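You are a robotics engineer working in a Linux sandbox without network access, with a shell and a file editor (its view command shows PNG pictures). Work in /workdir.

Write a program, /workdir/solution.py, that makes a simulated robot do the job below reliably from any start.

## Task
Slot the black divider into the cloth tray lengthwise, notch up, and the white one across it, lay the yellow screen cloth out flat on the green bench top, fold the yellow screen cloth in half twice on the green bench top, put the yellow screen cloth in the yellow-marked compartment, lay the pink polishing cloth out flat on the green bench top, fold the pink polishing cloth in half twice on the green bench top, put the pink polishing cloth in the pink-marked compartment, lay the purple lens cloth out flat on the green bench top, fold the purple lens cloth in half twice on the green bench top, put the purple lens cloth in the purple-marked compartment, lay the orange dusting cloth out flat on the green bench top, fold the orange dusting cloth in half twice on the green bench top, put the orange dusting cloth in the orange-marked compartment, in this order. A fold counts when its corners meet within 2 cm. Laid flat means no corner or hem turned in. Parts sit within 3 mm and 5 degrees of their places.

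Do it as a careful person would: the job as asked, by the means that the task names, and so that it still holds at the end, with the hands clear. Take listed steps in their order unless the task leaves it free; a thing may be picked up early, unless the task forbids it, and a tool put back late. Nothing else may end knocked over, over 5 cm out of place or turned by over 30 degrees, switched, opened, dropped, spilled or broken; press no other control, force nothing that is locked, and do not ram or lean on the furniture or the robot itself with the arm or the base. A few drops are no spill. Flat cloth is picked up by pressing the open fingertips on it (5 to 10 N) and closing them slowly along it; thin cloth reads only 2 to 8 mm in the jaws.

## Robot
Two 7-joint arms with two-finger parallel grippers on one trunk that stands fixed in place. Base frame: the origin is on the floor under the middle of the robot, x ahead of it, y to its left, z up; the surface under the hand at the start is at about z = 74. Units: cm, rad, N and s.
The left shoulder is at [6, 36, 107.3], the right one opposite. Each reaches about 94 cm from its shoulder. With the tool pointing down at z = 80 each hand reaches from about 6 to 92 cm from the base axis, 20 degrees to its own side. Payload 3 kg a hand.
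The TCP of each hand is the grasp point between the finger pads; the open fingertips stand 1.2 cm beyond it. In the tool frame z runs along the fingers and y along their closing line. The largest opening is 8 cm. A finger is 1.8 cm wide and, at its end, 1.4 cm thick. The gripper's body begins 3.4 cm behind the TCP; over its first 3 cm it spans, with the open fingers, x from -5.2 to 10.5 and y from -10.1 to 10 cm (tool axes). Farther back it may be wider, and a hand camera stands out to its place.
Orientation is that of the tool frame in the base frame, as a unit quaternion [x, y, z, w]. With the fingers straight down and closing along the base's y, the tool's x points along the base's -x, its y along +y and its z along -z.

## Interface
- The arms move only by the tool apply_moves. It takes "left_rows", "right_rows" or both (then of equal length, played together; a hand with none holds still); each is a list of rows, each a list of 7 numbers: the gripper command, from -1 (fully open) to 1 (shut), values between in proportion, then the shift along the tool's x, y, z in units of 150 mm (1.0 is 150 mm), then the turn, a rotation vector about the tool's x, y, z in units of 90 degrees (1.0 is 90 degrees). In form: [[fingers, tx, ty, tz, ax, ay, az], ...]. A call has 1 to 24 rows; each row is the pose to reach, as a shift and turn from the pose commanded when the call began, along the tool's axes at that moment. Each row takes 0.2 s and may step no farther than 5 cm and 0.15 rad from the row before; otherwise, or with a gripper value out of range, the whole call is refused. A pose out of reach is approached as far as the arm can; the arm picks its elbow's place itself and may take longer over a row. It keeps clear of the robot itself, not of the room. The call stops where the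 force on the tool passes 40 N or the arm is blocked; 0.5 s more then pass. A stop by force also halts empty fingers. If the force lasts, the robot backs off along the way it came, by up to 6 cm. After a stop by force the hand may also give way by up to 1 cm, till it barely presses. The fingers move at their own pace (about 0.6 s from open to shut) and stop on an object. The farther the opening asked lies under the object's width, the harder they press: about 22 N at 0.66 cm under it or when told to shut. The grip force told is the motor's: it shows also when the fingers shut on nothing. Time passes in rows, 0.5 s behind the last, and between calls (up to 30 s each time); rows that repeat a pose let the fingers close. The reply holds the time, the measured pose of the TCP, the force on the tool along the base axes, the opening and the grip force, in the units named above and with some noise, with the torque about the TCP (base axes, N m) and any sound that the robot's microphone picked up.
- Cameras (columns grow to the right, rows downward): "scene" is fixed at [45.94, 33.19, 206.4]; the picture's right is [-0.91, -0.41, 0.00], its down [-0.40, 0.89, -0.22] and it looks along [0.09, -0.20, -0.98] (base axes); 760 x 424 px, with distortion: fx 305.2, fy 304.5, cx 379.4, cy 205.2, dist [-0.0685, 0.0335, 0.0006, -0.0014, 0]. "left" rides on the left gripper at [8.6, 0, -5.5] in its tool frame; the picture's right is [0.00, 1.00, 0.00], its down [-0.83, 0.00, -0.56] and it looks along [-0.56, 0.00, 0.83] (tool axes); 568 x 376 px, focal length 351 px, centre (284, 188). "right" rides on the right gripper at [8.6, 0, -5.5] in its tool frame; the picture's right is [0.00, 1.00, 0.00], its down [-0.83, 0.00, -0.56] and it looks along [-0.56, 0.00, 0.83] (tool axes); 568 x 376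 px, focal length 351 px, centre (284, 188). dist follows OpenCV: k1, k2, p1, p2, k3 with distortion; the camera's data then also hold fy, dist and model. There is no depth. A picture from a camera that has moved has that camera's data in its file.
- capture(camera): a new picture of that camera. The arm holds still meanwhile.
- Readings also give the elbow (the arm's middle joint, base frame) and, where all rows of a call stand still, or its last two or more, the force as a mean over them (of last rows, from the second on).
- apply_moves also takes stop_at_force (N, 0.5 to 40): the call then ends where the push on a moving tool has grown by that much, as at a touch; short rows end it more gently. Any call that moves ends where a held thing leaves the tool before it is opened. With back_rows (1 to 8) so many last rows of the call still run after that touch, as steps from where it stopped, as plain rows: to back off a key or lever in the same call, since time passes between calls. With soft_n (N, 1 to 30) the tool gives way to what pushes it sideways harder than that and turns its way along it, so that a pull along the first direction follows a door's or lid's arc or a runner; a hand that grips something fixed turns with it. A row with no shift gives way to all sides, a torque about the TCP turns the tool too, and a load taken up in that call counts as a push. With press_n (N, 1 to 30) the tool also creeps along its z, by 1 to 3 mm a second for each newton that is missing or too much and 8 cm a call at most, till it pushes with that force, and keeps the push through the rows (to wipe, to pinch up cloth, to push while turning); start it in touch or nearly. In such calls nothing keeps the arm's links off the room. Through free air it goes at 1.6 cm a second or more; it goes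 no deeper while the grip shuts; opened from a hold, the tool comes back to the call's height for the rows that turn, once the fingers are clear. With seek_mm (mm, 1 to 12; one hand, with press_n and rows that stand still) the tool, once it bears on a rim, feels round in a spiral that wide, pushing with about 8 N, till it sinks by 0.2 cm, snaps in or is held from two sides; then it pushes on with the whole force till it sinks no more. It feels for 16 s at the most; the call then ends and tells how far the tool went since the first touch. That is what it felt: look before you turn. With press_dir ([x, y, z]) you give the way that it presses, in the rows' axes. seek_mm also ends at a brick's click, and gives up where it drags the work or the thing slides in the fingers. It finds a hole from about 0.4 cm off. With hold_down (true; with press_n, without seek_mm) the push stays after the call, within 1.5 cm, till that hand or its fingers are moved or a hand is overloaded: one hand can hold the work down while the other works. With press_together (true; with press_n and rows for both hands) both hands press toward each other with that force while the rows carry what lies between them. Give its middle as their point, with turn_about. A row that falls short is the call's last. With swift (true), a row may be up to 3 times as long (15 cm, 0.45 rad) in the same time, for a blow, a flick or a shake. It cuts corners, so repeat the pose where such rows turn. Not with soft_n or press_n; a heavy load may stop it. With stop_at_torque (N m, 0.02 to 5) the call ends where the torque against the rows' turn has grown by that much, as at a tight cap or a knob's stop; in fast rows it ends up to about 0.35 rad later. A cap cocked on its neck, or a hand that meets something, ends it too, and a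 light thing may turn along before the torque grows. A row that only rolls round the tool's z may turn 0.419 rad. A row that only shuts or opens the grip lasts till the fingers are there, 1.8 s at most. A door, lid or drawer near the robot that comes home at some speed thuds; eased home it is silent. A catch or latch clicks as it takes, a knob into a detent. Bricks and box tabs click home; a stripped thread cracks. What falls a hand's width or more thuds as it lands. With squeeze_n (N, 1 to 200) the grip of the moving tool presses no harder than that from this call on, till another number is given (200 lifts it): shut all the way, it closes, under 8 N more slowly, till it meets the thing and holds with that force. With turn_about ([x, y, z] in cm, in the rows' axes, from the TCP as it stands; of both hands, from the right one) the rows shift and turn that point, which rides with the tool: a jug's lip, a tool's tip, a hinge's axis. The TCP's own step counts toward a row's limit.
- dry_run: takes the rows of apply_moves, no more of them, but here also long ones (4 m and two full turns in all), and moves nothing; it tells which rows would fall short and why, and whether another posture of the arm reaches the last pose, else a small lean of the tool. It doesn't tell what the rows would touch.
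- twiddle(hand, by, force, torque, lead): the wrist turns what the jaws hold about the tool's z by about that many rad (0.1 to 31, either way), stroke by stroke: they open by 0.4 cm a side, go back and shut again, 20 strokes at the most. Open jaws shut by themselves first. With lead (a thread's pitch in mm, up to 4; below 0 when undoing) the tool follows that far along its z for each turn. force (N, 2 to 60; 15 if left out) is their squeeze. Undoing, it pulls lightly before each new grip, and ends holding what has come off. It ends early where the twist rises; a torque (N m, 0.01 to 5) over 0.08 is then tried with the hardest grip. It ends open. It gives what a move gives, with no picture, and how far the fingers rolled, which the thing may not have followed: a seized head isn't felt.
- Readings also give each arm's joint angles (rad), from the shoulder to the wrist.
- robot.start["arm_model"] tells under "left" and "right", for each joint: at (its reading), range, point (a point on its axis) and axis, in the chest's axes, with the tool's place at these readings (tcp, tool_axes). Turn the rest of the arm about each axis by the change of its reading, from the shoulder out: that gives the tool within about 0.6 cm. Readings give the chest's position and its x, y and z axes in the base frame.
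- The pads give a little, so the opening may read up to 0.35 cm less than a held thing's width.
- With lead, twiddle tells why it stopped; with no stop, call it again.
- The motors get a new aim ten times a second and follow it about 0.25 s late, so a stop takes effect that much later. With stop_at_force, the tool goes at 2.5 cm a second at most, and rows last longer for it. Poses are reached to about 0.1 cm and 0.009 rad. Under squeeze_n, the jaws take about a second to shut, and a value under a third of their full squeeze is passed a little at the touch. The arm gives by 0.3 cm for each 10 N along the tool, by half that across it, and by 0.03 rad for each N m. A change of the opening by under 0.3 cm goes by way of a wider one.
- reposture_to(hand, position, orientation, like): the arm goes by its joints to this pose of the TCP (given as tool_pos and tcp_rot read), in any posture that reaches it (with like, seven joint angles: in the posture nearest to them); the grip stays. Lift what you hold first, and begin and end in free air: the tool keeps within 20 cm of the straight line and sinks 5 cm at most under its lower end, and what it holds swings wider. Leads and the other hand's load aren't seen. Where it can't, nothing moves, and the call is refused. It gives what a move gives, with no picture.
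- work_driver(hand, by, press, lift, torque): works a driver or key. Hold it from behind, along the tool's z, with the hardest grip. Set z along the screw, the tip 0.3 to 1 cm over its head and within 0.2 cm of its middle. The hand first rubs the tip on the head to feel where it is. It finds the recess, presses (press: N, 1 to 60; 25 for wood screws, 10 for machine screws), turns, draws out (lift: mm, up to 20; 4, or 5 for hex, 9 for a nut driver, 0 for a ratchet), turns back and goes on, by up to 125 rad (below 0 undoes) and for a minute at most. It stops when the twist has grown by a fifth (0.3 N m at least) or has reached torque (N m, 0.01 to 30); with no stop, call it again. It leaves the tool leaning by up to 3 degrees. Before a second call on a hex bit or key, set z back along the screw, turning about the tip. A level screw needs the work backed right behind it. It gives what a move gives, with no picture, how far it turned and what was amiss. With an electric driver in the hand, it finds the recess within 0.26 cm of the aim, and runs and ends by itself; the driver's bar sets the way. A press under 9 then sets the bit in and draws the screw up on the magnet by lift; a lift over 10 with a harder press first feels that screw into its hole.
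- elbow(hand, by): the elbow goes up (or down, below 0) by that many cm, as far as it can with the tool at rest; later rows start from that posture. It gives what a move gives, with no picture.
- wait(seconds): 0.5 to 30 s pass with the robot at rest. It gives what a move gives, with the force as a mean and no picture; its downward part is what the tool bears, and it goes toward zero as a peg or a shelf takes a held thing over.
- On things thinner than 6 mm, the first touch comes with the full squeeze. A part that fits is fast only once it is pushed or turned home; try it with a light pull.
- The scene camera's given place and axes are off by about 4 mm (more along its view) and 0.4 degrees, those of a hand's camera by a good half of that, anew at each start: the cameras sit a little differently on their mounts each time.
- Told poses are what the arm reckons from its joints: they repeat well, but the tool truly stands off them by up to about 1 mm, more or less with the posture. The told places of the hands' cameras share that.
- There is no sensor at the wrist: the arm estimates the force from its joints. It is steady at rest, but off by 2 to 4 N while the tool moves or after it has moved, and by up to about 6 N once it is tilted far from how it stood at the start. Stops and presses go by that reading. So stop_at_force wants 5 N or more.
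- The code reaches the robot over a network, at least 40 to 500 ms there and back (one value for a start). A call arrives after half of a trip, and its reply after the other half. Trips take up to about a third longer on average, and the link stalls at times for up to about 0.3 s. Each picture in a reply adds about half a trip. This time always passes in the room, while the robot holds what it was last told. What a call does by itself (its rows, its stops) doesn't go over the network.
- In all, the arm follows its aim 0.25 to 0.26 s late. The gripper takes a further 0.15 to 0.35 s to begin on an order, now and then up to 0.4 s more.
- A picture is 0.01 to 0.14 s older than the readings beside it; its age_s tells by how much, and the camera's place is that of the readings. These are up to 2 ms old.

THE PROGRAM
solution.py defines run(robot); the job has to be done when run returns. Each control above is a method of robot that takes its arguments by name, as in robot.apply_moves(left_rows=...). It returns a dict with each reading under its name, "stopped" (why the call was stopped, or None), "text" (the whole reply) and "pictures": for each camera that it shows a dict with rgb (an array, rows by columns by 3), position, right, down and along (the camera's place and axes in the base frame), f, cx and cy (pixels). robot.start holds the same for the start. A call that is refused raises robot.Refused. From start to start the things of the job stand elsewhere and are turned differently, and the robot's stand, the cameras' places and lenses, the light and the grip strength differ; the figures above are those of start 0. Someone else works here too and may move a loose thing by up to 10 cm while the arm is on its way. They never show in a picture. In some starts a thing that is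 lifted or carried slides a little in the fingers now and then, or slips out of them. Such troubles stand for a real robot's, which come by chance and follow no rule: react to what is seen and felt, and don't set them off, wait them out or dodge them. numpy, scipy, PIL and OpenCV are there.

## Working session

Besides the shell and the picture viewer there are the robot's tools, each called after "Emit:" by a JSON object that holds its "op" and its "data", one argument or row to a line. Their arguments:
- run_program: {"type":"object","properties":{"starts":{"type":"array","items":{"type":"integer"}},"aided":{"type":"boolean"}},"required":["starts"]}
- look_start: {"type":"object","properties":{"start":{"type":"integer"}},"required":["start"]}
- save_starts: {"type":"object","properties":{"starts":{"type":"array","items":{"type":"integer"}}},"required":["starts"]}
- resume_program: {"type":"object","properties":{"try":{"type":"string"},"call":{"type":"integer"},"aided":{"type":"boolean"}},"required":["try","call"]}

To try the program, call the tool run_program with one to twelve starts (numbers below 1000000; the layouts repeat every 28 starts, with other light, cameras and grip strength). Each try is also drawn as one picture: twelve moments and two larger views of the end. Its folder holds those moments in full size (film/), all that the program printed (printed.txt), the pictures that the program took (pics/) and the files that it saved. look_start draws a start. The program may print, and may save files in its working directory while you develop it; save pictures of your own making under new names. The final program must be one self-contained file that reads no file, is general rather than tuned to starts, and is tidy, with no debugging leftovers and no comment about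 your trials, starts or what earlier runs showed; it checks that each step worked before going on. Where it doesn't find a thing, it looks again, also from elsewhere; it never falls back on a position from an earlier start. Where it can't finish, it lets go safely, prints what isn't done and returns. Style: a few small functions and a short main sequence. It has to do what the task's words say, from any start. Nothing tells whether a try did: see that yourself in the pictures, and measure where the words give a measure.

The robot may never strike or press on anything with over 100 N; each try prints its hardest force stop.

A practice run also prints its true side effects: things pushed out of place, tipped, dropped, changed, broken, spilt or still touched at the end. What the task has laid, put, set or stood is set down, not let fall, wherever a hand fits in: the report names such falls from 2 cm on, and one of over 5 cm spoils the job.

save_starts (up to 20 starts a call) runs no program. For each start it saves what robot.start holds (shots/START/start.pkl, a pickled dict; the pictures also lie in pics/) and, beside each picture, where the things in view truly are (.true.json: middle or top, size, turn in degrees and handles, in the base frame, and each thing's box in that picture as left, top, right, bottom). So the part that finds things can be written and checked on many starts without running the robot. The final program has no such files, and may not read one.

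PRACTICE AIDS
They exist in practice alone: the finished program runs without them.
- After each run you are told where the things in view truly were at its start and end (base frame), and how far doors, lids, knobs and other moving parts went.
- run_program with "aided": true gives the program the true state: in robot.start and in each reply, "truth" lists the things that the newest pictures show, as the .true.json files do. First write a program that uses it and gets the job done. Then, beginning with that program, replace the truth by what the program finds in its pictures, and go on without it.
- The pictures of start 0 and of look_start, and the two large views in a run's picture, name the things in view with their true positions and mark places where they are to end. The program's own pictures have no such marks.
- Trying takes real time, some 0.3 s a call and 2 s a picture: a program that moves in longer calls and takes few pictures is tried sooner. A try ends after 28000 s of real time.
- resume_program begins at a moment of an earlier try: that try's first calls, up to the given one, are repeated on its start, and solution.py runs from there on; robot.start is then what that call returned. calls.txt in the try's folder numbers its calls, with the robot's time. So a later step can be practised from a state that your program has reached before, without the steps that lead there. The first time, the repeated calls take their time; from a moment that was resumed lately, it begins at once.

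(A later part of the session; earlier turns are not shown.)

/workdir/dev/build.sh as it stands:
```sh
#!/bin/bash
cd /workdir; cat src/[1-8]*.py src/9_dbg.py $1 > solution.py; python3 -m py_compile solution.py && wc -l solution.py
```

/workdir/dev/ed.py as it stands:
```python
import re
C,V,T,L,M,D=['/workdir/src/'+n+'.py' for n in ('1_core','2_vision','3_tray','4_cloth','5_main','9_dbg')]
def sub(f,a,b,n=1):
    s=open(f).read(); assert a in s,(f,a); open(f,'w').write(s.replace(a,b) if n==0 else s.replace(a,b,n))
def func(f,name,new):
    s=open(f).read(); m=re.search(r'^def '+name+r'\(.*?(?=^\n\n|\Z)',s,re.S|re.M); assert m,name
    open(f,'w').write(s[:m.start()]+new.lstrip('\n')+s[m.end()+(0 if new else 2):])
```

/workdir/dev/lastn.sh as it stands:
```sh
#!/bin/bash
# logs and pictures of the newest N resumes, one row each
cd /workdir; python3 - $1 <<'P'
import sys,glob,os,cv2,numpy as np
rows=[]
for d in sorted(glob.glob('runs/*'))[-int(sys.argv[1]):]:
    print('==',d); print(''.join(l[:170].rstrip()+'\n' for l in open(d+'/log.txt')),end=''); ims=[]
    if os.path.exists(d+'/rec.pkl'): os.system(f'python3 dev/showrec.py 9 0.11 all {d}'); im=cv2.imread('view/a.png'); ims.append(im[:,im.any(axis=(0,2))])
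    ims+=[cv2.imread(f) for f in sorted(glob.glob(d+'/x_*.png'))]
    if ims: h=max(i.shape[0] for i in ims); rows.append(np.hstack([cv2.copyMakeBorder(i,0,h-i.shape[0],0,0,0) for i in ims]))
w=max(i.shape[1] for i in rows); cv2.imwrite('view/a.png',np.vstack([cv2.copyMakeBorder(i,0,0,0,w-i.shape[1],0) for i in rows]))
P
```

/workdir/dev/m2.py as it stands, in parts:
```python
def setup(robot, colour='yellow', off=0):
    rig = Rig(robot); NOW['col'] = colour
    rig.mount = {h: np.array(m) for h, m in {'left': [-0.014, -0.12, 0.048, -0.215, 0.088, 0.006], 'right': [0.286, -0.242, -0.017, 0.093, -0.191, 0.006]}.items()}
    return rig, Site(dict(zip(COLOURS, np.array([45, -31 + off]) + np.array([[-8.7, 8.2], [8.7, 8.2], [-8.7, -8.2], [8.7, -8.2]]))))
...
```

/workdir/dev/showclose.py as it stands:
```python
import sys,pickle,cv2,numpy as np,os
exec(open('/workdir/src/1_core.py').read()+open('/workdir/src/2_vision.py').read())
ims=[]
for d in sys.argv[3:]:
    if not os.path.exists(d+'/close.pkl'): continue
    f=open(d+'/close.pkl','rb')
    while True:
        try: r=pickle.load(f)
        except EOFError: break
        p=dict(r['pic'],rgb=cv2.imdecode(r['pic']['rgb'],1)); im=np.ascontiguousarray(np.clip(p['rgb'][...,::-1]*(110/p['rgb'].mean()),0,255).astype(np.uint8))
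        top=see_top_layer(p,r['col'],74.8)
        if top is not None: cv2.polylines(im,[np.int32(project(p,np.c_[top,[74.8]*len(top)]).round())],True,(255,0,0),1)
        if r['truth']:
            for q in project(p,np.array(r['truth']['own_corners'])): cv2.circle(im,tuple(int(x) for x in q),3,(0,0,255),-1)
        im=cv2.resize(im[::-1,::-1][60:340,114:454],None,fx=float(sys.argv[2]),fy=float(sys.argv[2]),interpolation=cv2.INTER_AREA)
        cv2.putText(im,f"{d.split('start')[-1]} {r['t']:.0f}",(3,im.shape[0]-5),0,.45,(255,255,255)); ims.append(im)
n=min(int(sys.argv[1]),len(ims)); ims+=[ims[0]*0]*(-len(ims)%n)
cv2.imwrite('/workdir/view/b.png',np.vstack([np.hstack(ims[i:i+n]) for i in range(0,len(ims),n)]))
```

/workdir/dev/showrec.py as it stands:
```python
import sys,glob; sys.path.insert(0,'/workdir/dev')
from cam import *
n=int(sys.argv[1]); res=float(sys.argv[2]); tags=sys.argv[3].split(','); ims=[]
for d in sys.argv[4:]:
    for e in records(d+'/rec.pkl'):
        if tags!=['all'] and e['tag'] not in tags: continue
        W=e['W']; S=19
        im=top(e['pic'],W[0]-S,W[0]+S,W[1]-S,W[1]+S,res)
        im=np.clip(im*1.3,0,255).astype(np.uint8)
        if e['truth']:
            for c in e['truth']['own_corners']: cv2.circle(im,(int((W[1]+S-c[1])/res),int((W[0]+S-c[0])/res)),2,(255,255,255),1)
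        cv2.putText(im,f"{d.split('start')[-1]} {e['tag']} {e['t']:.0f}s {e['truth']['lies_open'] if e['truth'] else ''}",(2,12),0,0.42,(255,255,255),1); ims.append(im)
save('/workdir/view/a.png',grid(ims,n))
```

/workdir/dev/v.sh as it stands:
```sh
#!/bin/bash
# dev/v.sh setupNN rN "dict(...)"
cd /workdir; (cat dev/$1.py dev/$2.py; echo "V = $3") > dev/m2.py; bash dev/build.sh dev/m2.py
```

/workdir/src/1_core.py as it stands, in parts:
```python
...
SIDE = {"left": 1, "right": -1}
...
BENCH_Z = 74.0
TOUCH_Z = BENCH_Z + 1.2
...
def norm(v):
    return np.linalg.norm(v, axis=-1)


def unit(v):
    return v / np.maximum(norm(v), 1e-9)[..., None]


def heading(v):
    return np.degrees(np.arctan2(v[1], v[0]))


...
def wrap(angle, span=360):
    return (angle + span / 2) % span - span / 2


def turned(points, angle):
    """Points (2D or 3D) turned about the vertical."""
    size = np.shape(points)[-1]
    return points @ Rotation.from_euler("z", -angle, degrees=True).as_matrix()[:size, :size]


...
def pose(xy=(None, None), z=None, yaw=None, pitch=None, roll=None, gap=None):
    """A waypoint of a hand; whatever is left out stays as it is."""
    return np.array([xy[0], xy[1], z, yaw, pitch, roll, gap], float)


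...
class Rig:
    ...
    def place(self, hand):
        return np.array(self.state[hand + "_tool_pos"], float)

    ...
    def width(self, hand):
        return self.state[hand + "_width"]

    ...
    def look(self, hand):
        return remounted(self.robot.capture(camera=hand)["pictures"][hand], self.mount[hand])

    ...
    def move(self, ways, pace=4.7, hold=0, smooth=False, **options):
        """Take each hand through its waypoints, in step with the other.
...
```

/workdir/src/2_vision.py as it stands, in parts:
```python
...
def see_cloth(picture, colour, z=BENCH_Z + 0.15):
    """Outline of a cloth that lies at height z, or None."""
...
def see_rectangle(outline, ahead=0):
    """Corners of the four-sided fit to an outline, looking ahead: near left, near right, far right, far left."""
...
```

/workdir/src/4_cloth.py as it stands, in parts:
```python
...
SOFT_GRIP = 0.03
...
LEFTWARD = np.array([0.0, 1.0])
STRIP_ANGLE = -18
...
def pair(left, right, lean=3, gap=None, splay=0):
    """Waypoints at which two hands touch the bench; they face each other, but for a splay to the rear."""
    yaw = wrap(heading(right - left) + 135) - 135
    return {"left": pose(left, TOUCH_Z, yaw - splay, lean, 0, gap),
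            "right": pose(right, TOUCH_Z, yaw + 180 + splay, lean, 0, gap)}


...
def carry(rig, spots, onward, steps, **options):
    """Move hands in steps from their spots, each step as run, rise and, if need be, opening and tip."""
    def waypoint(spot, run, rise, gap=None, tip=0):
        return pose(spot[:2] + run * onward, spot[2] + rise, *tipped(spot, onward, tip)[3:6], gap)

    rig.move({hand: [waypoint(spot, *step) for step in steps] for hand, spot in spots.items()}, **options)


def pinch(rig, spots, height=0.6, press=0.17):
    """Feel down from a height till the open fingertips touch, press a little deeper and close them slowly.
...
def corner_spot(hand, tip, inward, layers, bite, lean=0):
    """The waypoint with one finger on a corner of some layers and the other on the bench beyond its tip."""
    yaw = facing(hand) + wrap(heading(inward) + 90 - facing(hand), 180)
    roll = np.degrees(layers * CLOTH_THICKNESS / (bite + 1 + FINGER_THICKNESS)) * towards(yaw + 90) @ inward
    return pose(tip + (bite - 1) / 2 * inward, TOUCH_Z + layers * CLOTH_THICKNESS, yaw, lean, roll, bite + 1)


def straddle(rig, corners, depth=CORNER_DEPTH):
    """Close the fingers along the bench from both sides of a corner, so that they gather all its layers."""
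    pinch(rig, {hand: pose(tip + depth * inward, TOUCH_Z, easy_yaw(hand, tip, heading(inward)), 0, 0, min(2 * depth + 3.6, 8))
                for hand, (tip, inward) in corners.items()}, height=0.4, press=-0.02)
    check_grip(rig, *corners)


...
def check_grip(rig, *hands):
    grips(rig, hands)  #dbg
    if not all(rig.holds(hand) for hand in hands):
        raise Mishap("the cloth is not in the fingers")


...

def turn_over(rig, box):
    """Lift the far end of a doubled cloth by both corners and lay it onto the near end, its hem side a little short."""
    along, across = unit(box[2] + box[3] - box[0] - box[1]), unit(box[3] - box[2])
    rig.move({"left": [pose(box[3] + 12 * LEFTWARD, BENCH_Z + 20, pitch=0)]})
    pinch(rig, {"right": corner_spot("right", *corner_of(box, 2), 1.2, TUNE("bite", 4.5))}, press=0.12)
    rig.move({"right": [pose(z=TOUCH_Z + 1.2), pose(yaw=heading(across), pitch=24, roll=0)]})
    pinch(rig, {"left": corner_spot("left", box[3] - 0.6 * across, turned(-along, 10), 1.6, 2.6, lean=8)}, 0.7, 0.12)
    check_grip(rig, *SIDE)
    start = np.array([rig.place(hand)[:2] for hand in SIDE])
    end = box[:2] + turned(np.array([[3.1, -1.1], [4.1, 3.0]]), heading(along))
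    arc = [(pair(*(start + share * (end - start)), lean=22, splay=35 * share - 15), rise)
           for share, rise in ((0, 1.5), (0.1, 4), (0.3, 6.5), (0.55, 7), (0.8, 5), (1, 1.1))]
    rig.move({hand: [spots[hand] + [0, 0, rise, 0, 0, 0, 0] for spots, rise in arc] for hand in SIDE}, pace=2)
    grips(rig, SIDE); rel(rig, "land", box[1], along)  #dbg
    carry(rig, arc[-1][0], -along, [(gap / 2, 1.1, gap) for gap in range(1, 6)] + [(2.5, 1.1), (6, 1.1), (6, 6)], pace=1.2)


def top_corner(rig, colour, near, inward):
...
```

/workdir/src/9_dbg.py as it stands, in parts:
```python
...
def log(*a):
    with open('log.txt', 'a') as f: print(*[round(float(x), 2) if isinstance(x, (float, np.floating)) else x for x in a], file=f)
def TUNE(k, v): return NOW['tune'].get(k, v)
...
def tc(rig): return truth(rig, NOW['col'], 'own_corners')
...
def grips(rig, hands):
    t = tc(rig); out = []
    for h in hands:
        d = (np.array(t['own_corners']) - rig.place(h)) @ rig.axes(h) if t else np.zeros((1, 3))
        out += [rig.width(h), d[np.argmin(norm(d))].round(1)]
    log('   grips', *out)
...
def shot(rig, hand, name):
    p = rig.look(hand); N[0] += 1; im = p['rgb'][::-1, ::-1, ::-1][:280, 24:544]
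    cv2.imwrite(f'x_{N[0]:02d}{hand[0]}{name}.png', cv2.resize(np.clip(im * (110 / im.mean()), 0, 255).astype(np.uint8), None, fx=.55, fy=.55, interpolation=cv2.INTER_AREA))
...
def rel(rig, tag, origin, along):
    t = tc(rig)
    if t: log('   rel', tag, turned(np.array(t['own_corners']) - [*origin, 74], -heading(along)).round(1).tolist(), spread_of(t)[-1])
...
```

View /workdir/view/a.png

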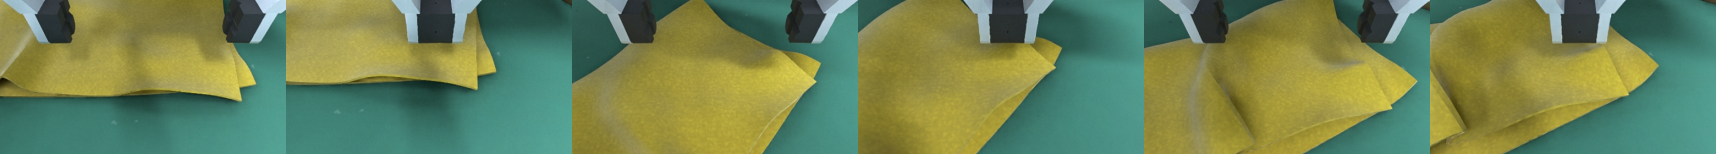

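```bash
cd /workdir; cat > dev/r9.py <<'E'
def run(robot):
    rig, site = setup(robot); colour = 'yellow'
    try:
        box = see_rectangle(see_cloth(rig.look('left'), colour), STRIP_ANGLE)
        for end, ang, inset, push, more, bite in V:
            along, across = unit(box[2] - box[1]), unit(box[3] - box[2]); s = 1 if end == 2 else -1
            d = turned(-s * along, -s * ang); tip = box[end] + inset * across
            def show(tag):
                c = np.array(tc(rig)['own_corners']); c = c[norm(c[:, :2] - tip) < 12]
                log('   ', tag, turned(c - [*tip, 74], -heading(d)).round(1).tolist(), rig.width('right'), rig.state['right_force'][2])
            spot = {'right': pose(tip + 4 * d, TOUCH_Z, wrap(heading(d) - 90 * s), 0, 2.1 * s, 8)}
            def at(face, rise): return ((face - .8) / 2, rise, 7.2 - face)
            carry(rig, spot, d, [at(-.8, 8), at(-.8, 1.5), at(-.8, .7)]); rig.move({'right': [pose(z=TOUCH_Z - .3)]}, pace=.08, stop_at_force=5)
            spot['right'][2] = rig.place('right')[2] - .08; log(end, ang, inset, push, more, bite, spot['right'][2]); show('down')
            carry(rig, spot, d, [at(f, 0) for f in np.linspace(-.8, push, 5)] + [at(push, 0), at(push + .1, .4), at(push + .4, 1)], pace=.3); show('h1')
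            carry(rig, spot, d, [at(push + .4 + more * k, 1) for k in (.33, .66, 1)], pace=.4); show('more')
            carry(rig, spot, d, [at(-.8, 1), at(-.8, 1), at(-.8, 1), at(-.8, 4)], pace=1); show('off'); shot(rig, 'right', 'off')
            pinch(rig, {'right': corner_spot('right', tip + .3 * d, d, 1.2, bite)}, press=.1); show('shut'); grips(rig, ['right'])
            rig.move({'right': [pose(z=TOUCH_Z + 3)]}, pace=1); show('up'); shot(rig, 'right', 'shut')
            rig.move({'right': [pose(z=TOUCH_Z + .6), pose(gap=3), pose(gap=6), pose(), pose(), pose(z=TOUCH_Z + 8)]}, pace=1.5); show('free')
    except Exception: log(traceback.format_exc())
E
bash dev/v.sh setup32 r9 "[(2,0,.9,1.0,1.2,2.0),(1,0,.9,1.0,0,2.0)]"
```

```text
1180 solution.py
```

Emit:
{"op": "resume_program", "data": {
  "try": "046_start32",
  "call": 134,
  "aided": true
}}

```text
start 32: the program ran to its end; ended at 428 s after 33 calls; force stops 0; side effects: none; picture: runs/061_start32/film.png
truly, at the start (base frame, cm): black divider middle [68.6, 5.7, 76.5], turned -80.0 degrees; white divider middle [73.8, 6.6, 76.5], turned -80.0 degrees; yellow screen cloth middle [35.2, 27.4, 75.7], its own corners [[38.9, 26.5, 74.1], [34.3, 35.1, 74.1], [31.3, 21.8, 74.6], [36.6, 16.1, 74.2]], 22% lying open; green bench top top [63.0, 2.5, 74.0], turned 90.0 degrees; yellow-marked compartment top [36.3, -22.8, 74.4], turned -90.0 degrees; pink polishing cloth middle [37.8, 51.6, 75.8], its own corners [[39.9, 44.9, 74.1], [32.3, 53.0, 74.1], [33.4, 63.5, 74.1], [42.4, 48.2, 74.2]], 38% lying open; pink-marked compartment top [53.7, -22.8, 74.4], turned -90.0 degrees; purple lens cloth middle [59.2, 52.7, 75.5], its own corners [[61.9, 57.5, 74.1], [56.0, 63.1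, 74.1], [49.4, 58.6, 75.8], [58.7, 49.1, 74.1]], 38% lying open; purple-marked compartment top [36.3, -39.2, 74.4], turned -90.0 degrees; orange dusting cloth middle [64.5, 19.1, 77.4], its own corners [[62.5, 12.9, 74.9], [57.1, 19.4, 74.1], [61.9, 18.4, 78.7], [74.6, 16.9, 77.0]], 23% lying open; orange-marked compartment top [53.7, -39.2, 74.4], turned -90.0 degrees; divider stand middle [71.2, 6.1, 75.0], turned -80.0 degrees; cloth tray middle [45.0, -31.0, 76.0], turned -90.0 degrees
truly, at the end (base frame, cm): black divider middle [68.6, 5.7, 76.5], turned -80.0 degrees; white divider middle [73.8, 6.6, 76.5], turned -80.0 degrees; yellow screen cloth middle [43.5, 6.6, 74.6], its own corners [[34.2, 4.9, 75.9], [54.4, -1.8, 74.1], [34.6, 5.1, 74.1], [33.5, 5.4, 74.1]], 36% lying open; green bench top top [63.0, 2.5, 74.0], turned 90.0 degrees; pink polishing cloth middle [37.8, 51.6, 75.8], its own corners [[39.9, 44.9, 74.1], [32.3, 53.0, 74.1], [33.4, 63.5, 74.1], [42.4, 48.2, 74.2]], 38% lying open; purple lens cloth middle [59.2, 52.7, 75.5], its own corners [[61.9, 57.5, 74.1], [56.0, 63.1, 74.1], [49.4, 58.6, 75.8], [58.7, 49.1, 74.1]], 38% lying open; orange dusting cloth middle [84.3, 33.4, 76.1], its own corners [[79.6, 31.6, 74.1], [77.7, 32.6, 74.1], [78.4, 37.2, 74.2], [85.6, 31.7, 74.1]], 25% lying open; orange-marked compartment top [53.7, -39.2, 74.4], turned -90.0 degrees; divider stand middle [71.2, 6.1, 75.0], turned -80.0 degrees; cloth tray middle [45.0, -31.0, 76.0], turned -90.0 degrees
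```

```bash
cd /workdir && bash dev/lastn.sh 1
```

```text
== runs/061_start32
2 0 0.9 1.0 1.2 2.0 75.26
    down [[0.1, 0.9, 0.4], [0.6, 0.8, 0.1]] 8.01 2.3
    h1 [[1.5, 0.8, 1.1], [1.4, 0.7, 0.9]] 5.88 -1.2
    more [[2.9, 0.7, 1.7], [2.7, 0.6, 0.9]] 4.58 -0.7
    off [[0.6, 0.8, 0.3], [1.3, 0.8, 0.1]] 7.98 -0.5
   pinch 359.5 0 [75.37] [(5.8, 0.18)]
    shut [[2.0, 0.5, 1.0], [1.0, 0.8, 0.1]] 0.18 5.8
   grips 0.18 [ 0.5 -0.   0.5]
    up [[2.4, 0.6, 3.4], [1.0, 1.0, 0.1]] 0.18 -0.4
    free [[5.0, 0.6, 9.7], [0.7, 0.9, 0.1]] 5.98 -0.8
   !! 365.8 {'right': 16.844837889525326}
1 0 0.9 1.0 0 2.0 75.47
    down [[0.9, -0.6, 1.8], [-0.1, -0.2, 0.0], [0.0, -0.5, 0.1]] 7.98 2.1
    h1 [[1.5, -0.6, 4.1], [1.8, -0.4, 1.1], [1.6, -0.5, 1.0]] 5.82 -0.1
    more [[1.5, -0.6, 4.1], [1.8, -0.4, 1.1], [1.6, -0.5, 1.0]] 5.82 0.3
    off [[0.2, -0.4, 2.6], [0.6, 0.0, 0.7], [-0.7, -0.2, 0.1]] 8.01 -0.7
   pinch 422.8 0 [75.54] [(4.8, 0.18)]
    shut [[2.0, -0.4, 2.9], [0.7, -0.1, 0.0], [-0.1, -0.3, 0.1]] 0.18 4.8
   grips 0.18 [ 0.3 -0.  -1.3]
    up [[2.1, -0.4, 5.4], [0.5, -0.0, 0.4], [-0.4, -0.1, 0.1]] 0.18 -0.7
    free [[0.2, -0.3, 1.9], [0.5, -0.0, 0.1], [-0.6, -0.1, 0.1]] 5.98 -0.5
```

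View /workdir/view/a.png

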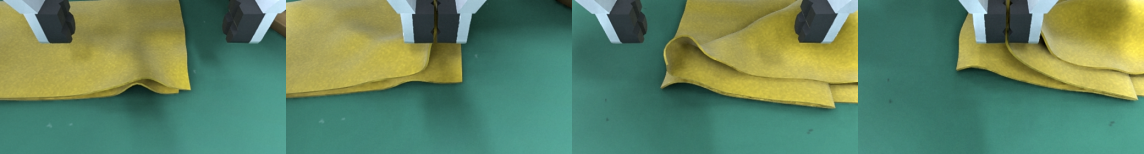

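```bash
cd /workdir; cat > dev/r9.py <<'E'
def run(robot):
    rig, site = setup(robot); colour = 'yellow'
    try:
        for ang, inset, gap, path in V:
            box = see_rectangle(see_cloth(rig.look('left'), colour), STRIP_ANGLE)
            d, across = unit(box[1] - box[2]), unit(box[3] - box[2]); tip = box[2] + inset * across
            def show(tag):
                c = np.array(tc(rig)['own_corners']); c = c[norm(c[:, :2] - tip) < 12]
                log('   ', tag, turned(c - [*tip, 74], -heading(d)).round(1).tolist(), rig.width('right'), rig.state['right_force'][2])
            def at(s, h, roll=.7, turn=ang, g=gap):
                r = np.radians(roll)
                return pose(tip + s * d + (g / 2 * np.cos(r) - 1.2 * np.sin(r)) * turned(d, turn), floor + h + g / 2 * np.sin(r) + 1.2 * np.cos(r), heading(d) + turn - 90, 0, roll, g)
            floor = BENCH_Z
            rig.move({'right': [at(-1.2, 8), at(-1.2, 1.5), at(-1.2, .5)]}); rig.move({'right': [pose(z=TOUCH_Z - .3)]}, pace=.08, stop_at_force=5)
            floor += rig.place('right')[2] - .05 - at(0, 0)[2]; log(ang, inset, floor); show('down')
            rig.move({'right': [at(-1.2, 0)]})
            for k, step in enumerate(path):
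                rig.move({'right': [at(*p) for p in step]}, pace=.3); show(step[-1])
                if k: shot(rig, 'right', 'p')
            last = path[-1][-1]
            rig.move({'right': [at(*last, g) for g in np.linspace(gap, .03, 8)]}, hold=2); show('shut'); grips(rig, ['right'])
            rig.move({'right': [at(-1, .6, 10, 0, .03), at(-1, .6, 10, 0, 3), at(-3, .6, 10, 0, 6), pose(), pose(), pose(z=TOUCH_Z + 8)]}, pace=1.5); show('free')
            rig.move({'right': [pose(site.work - [5, 24], BENCH_Z + 16)]})
    except Exception: log(traceback.format_exc())
E
bash dev/v.sh setup32 r9 "[(25,.9,5,[[(.6,0),(.7,.4),(1,1)],[(1.8,2,8,20)],[(3,2.8,15,10)],[(4,1.3,20,5)]]),(25,.9,5,[[(.6,0),(.7,.4),(1,1)],[(1.6,1.4,24,15)],[(2.6,1.2,24,10)],[(3.2,.7,24,5)]])]"
```

```text
1183 solution.py
```

Emit:
{"op": "resume_program", "data": {
  "try": "046_start32",
  "call": 134,
  "aided": true
}}

```text
start 32: the program ran to its end; ended at 383 s after 28 calls; force stops 0; side effects: none; picture: runs/062_start32/film.png
truly, at the start (base frame, cm): black divider middle [68.6, 5.7, 76.5], turned -80.0 degrees; white divider middle [73.8, 6.6, 76.5], turned -80.0 degrees; yellow screen cloth middle [35.2, 27.4, 75.7], its own corners [[38.9, 26.5, 74.1], [34.3, 35.1, 74.1], [31.3, 21.8, 74.6], [36.6, 16.1, 74.2]], 22% lying open; green bench top top [63.0, 2.5, 74.0], turned 90.0 degrees; yellow-marked compartment top [36.3, -22.8, 74.4], turned -90.0 degrees; pink polishing cloth middle [37.8, 51.6, 75.8], its own corners [[39.9, 44.9, 74.1], [32.3, 53.0, 74.1], [33.4, 63.5, 74.1], [42.4, 48.2, 74.2]], 38% lying open; pink-marked compartment top [53.7, -22.8, 74.4], turned -90.0 degrees; purple lens cloth middle [59.2, 52.7, 75.5], its own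 corners [[61.9, 57.5, 74.1], [56.0, 63.1, 74.1], [49.4, 58.6, 75.8], [58.7, 49.1, 74.1]], 38% lying open; purple-marked compartment top [36.3, -39.2, 74.4], turned -90.0 degrees; orange dusting cloth middle [64.5, 19.1, 77.4], its own corners [[62.5, 12.9, 74.9], [57.1, 19.4, 74.1], [61.9, 18.4, 78.7], [74.6, 16.9, 77.0]], 23% lying open; orange-marked compartment top [53.7, -39.2, 74.4], turned -90.0 degrees; divider stand middle [71.2, 6.1, 75.0], turned -80.0 degrees; cloth tray middle [45.0, -31.0, 76.0], turned -90.0 degrees
truly, at the end (base frame, cm): black divider middle [68.6, 5.7, 76.5], turned -80.0 degrees; white divider middle [73.8, 6.6, 76.5], turned -80.0 degrees; yellow screen cloth middle [48.9, 5.4, 74.3], its own corners [[58.3, -3.4, 75.1], [58.6, -3.2, 75.3], [35.0, 3.9, 74.1], [35.9, 3.0, 74.8]], 51% lying open; green bench top top [63.0, 2.5, 74.0], turned 90.0 degrees; pink polishing cloth middle [37.8, 51.6, 75.8], its own corners [[39.9, 44.9, 74.1], [32.3, 53.0, 74.1], [33.4, 63.5, 74.1], [42.4, 48.2, 74.2]], 38% lying open; pink-marked compartment top [53.7, -22.8, 74.4], turned -90.0 degrees; purple lens cloth middle [59.2, 52.7, 75.5], its own corners [[61.9, 57.5, 74.1], [56.0, 63.1, 74.1], [49.4, 58.6, 75.8], [58.7, 49.1, 74.1]], 38% lying open; orange dusting cloth middle [84.3, 33.4, 76.1], its own corners [[79.6, 31.6, 74.1], [77.7, 32.6, 74.1], [78.4, 37.2, 74.2], [85.6, 31.7, 74.1]], 25% lying open; orange-marked compartment top [53.7, -39.2, 74.4], turned -90.0 degrees; cloth tray middle [45.0, -31.0, 76.0], turned -90.0 degrees; divider stand middle [71.2, 6.1, 75.0], turned -80.0 degrees
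```

```bash
cd /workdir && bash dev/lastn.sh 1
```

```text
== runs/062_start32
25 0.9 73.92
    down [[0.1, 0.9, 0.4], [0.6, 0.8, 0.1]] 4.97 1.2
    (1, 1) [[1.3, 0.8, 1.3], [1.2, 0.8, 0.8]] 4.97 -1.5
    (1.8, 2, 8, 20) [[2.2, 0.5, 2.8], [2.0, 0.6, 2.4]] 4.97 -0.3
    (3, 2.8, 15, 10) [[3.7, 0.0, 3.5], [3.5, 0.2, 3.2]] 4.97 0.8
    (4, 1.3, 20, 5) [[5.1, 0.1, 1.6], [4.7, 0.2, 1.4]] 4.97 1.8
    shut [[4.8, 0.1, 1.5], [4.3, 0.1, 1.4]] 0.0 -0.5
   grips 0.0 [0.1 0.4 1.2]
    free [[1.6, 1.2, 0.9], [1.6, 1.2, 0.8]] 6.03 0.2
25 0.9 73.92
    down [[0.4, 1.2, 0.9], [0.4, 1.2, 0.8]] 5.04 0.8
    (1, 1) [[1.8, 1.0, 1.8], [1.8, 1.0, 1.6]] 5.04 -0.9
    (1.6, 1.4, 24, 15) [[2.4, 0.6, 2.5], [2.3, 0.6, 2.3]] 5.04 0.3
    (2.6, 1.2, 24, 10) [[3.6, 0.4, 1.9], [3.4, 0.6, 1.8]] 5.04 -0.6
    (3.2, 0.7, 24, 5) [[4.4, 0.3, 1.4], [4.2, 0.4, 1.3]] 5.04 1.3
    shut [[3.2, -0.2, 1.1], [3.0, 0.1, 1.3]] 0.21 4.9
   grips 0.21 [ 0.3 -0.   0.5]
    free [[-1.0, 1.1, 1.1], [-1.2, 0.8, 1.3]] 6.01 -1.7
```

View /workdir/view/a.png

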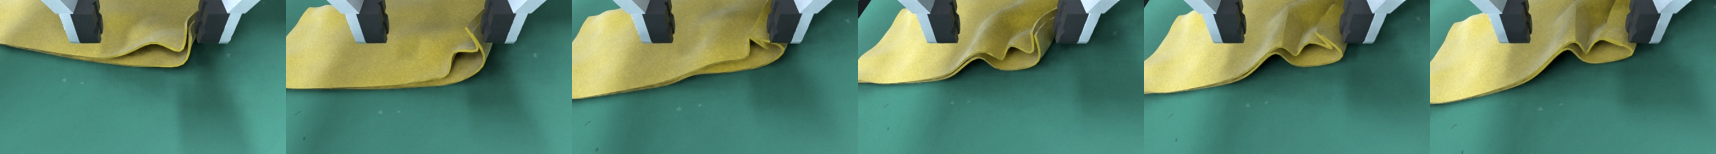

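```bash
cd /workdir; cat > /tmp/e.py <<'E'
exec(open('dev/ed.py').read())
sub(L,'def straddle(','''def scoop(rig, hem, inward):
    """Turn up all layers of a hem like a page, with one finger of the right hand, and close the other on them."""
    def waypoint(run, rise, roll=0.7, turn=25, gap=5):
        reach, lift = turned([gap / 2, TOUCH_Z - BENCH_Z], roll)
        return pose(hem + run * inward + reach * turned(inward, turn), floor + rise + lift, heading(inward) % 360 + turn - 90, 0, roll, gap)

    floor = BENCH_Z
    rig.move({"right": [waypoint(-1.2, rise) for rise in (10, 3, 1, 0.5)]})
    rig.move({"right": [pose(z=TOUCH_Z - 0.3)]}, pace=0.08, stop_at_force=5)
    floor += rig.place("right")[2] - waypoint(0, 0.05)[2]
    push = TUNE("push", 0.9)
    rig.move({"right": [waypoint(-1.2, 0), waypoint(push, 0), waypoint(push + 0.1, 0.4), waypoint(push + 0.4, 1), waypoint(push + 1.2, 2, 8, 20, 3.2),
                        waypoint(push + 1.9, 2.6, 12, 15, 1.4), waypoint(push + 2.4, 2.8, 12, 15, SOFT_GRIP)]}, pace=0.2, hold=2)


def straddle(''')
func(L,'turn_over','''def turn_over(rig, box):
    """Lift the far end of a doubled cloth by both corners and lay it onto the near end."""
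    along, across = unit(box[2] + box[3] - box[0] - box[1]), unit(box[3] - box[2])
    rig.move({"left": [pose(box[3] + 12 * LEFTWARD, BENCH_Z + 20, pitch=0)]})
    scoop(rig, box[2] + 0.9 * across, -along)
    grips(rig, ["right"]); rel(rig, "scooped", box[2], along); shot(rig, "right", "scoop")  #dbg
    rig.move({"right": [pose(box[2] - 2 * along + 0.3 * across, TOUCH_Z + 2.2, heading(across), 24, 0)]}, pace=1)
    pinch(rig, {"left": corner_spot("left", box[3] - 0.7 * across, turned(-along, 10), 1.6, 2.6, lean=5)}, 0.7, 0.12)
    check_grip(rig, *SIDE)
    start = np.array([rig.place(hand)[:2] for hand in SIDE])
    end = box[:2] + turned(np.array([[3.1, -1.1], [1.2, 0.4]]), heading(along))
    arc = [(pair(*(start + share * (end - start)), lean=22, splay=10 * share - 5), rise)
           for share, rise in ((0, 2), (0.1, 5), (0.3, 7.5), (0.55, 8), (0.8, 5.5), (0.95, 2.3), (1, 1.1))]
    rig.move({hand: [spots[hand] + [0, 0, rise, 0, 0, 0, 0] for spots, rise in arc] for hand in SIDE}, pace=2)
    grips(rig, SIDE); rel(rig, "land", box[1], along); shot(rig, "right", "land"); shot(rig, "left", "land")  #dbg
    carry(rig, arc[-1][0], -along, [(gap / 2 - 0.5, 1.1, gap) for gap in range(1, 6)] + [(2.5, 1.1), (6, 1.1), (6, 6)], pace=1.2)
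''')
E
python3 /tmp/e.py; cat > dev/both.sh <<'E'
#!/bin/bash
cd /workdir; bash dev/lastn.sh 1 | grep -v "elbow\|marks"; python3 dev/showclose.py 4 1 $(ls -d runs/* | tail -1) && python3 - <<'P'
import cv2,numpy as np
a,b=cv2.imread('view/a.png'),cv2.imread('view/b.png'); w=max(a.shape[1],b.shape[1])
cv2.imwrite('view/a.png',np.vstack([cv2.copyMakeBorder(i,0,0,0,w-i.shape[1],0) for i in (a,b)]))
P
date
E
bash dev/v.sh setup32 r8 "dict(f2=3)"
```

```text
1181 solution.py
```

Emit:
{"op": "resume_program", "data": {
  "try": "046_start32",
  "call": 134,
  "aided": true
}}

```text
start 32: the program ran to its end; ended at 421 s after 38 calls; force stops 0; side effects: none; picture: runs/063_start32/film.png
truly, at the start (base frame, cm): black divider middle [68.6, 5.7, 76.5], turned -80.0 degrees; white divider middle [73.8, 6.6, 76.5], turned -80.0 degrees; yellow screen cloth middle [35.2, 27.4, 75.7], its own corners [[38.9, 26.5, 74.1], [34.3, 35.1, 74.1], [31.3, 21.8, 74.6], [36.6, 16.1, 74.2]], 22% lying open; green bench top top [63.0, 2.5, 74.0], turned 90.0 degrees; yellow-marked compartment top [36.3, -22.8, 74.4], turned -90.0 degrees; pink polishing cloth middle [37.8, 51.6, 75.8], its own corners [[39.9, 44.9, 74.1], [32.3, 53.0, 74.1], [33.4, 63.5, 74.1], [42.4, 48.2, 74.2]], 38% lying open; pink-marked compartment top [53.7, -22.8, 74.4], turned -90.0 degrees; purple lens cloth middle [59.2, 52.7, 75.5], its own corners [[61.9, 57.5, 74.1], [56.0, 63.1, 74.1], [49.4, 58.6, 75.8], [58.7, 49.1, 74.1]], 38% lying open; purple-marked compartment top [36.3, -39.2, 74.4], turned -90.0 degrees; orange dusting cloth middle [64.5, 19.1, 77.4], its own corners [[62.5, 12.9, 74.9], [57.1, 19.4, 74.1], [61.9, 18.4, 78.7], [74.6, 16.9, 77.0]], 23% lying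 open; orange-marked compartment top [53.7, -39.2, 74.4], turned -90.0 degrees; divider stand middle [71.2, 6.1, 75.0], turned -80.0 degrees; cloth tray middle [45.0, -31.0, 76.0], turned -90.0 degrees
truly, at the end (base frame, cm): black divider middle [68.7, 5.8, 76.5], turned -80.0 degrees; white divider middle [73.8, 6.6, 76.5], turned -80.0 degrees; yellow screen cloth middle [35.7, -22.6, 75.9], its own corners [[31.7, -30.0, 75.8], [32.4, -29.9, 75.8], [31.1, -28.6, 74.5], [31.8, -29.2, 74.9]], 21% lying open; green bench top top [63.0, 2.5, 74.0], turned 90.0 degrees; yellow-marked compartment top [36.3, -22.8, 74.4], turned -90.0 degrees; pink polishing cloth middle [37.8, 51.6, 75.8], its own corners [[39.9, 44.9, 74.1], [32.3, 53.0, 74.1], [33.4, 63.5, 74.1], [42.4, 48.2, 74.2]], 38% lying open; pink-marked compartment top [53.7, -22.8, 74.4], turned -90.0 degrees; purple lens cloth middle [59.2, 52.7, 75.5], its own corners [[61.9, 57.5, 74.1], [56.0, 63.1, 74.1], [49.4, 58.6, 75.8], [58.7, 49.1, 74.1]], 38% lying open; purple-marked compartment top [36.3, -39.2, 74.4], turned -90.0 degrees; orange dusting cloth middle [84.3, 33.4, 76.1], its own corners [[79.6, 31.6, 74.1], [77.7, 32.6, 74.1], [78.4, 37.2, 74.2], [85.6, 31.7, 74.1]], 25% lying open; orange-marked compartment top [53.7, -39.2, 74.4], turned -90.0 degrees; cloth tray middle [45.0, -31.0, 76.0], turned -90.0 degrees
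```

```bash
cd /workdir && bash dev/both.sh
```

```text
== runs/063_start32
   grips 0.21 [0.3 0.  0.6]
   rel scooped [[-3.2, 0.7, 3.2], [-3.1, 0.5, 3.1], [-25.8, 0.8, 0.1], [-25.2, 0.3, 0.9]] 22.9
   pinch 366.2 0 [75.46] [(6.8, 0.31)]
   grips 0.31 [-11.1  -1.3   0.1] 0.21 [ 0.2 -0.   0.7]
   grips 0.34 [-10.    1.2   5.1] 0.21 [0.2 0.  0.7]
   rel land [[1.3, 0.5, 1.7], [1.4, 0.3, 1.5], [0.2, 0.6, 0.1], [0.5, 0.2, 0.1]] 2.0
   rel top [-0.09 -0.36] [[-0.6, 0.2, 0.6], [-0.1, -0.2, 0.8], [-0.4, 0.3, 0.1], [-0.1, 0.0, 0.1]] 0.9
 survey yellow f2 t 386.1 area 157 (0.26, 75.6) [0.4 0.5 0.6 0.7 0.7 0.9]
  shape [12.66 12.59 12.72 12.14] blunt 0.38 ragged 0.30
   pinch 401.1 0 [75.17] [(-0.1, 0.62)]
   grips 0.62 [ 0.9 -0.2  0.6]
   grips 0.62 [ 1.  -0.1  0.7]
   corners up [[38.8, 7.5, 96.9], [39.5, 6.9, 97.5], [39.7, 7.3, 95.0], [39.7, 7.3, 95.5]]
   grips 0.62 [ 1.  -0.2  0.6]
   corners in [[30.1, -28.3, 77.2], [31.2, -28.6, 77.6], [30.8, -28.4, 74.8], [30.8, -28.4, 75.5]]
 survey yellow in t 421.1 area 131 (0.21, 78.4) [0.7 1.  1.2 1.3 2.  2.3]
   corners stowed [[31.7, -30.0, 75.8], [32.4, -29.9, 75.8], [31.1, -28.6, 74.5], [31.8, -29.2, 74.9]]
  shape [11.29 12.77  9.3  12.58] blunt 1.45 ragged 1.22
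Traceback (most recent call last):
  File "solution.py", line 1179, in run
    stow(rig, site, colour, outline)
    ~~~~^^^^^^^^^^^^^^^^^^^^^^^^^^^^
  File "solution.py", line 1045, in stow
    raise Mishap("the cloth does not lie folded in its compartment")
<run_path>.Mishap: the cloth does not lie folded in its compartment

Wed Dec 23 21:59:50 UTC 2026
```

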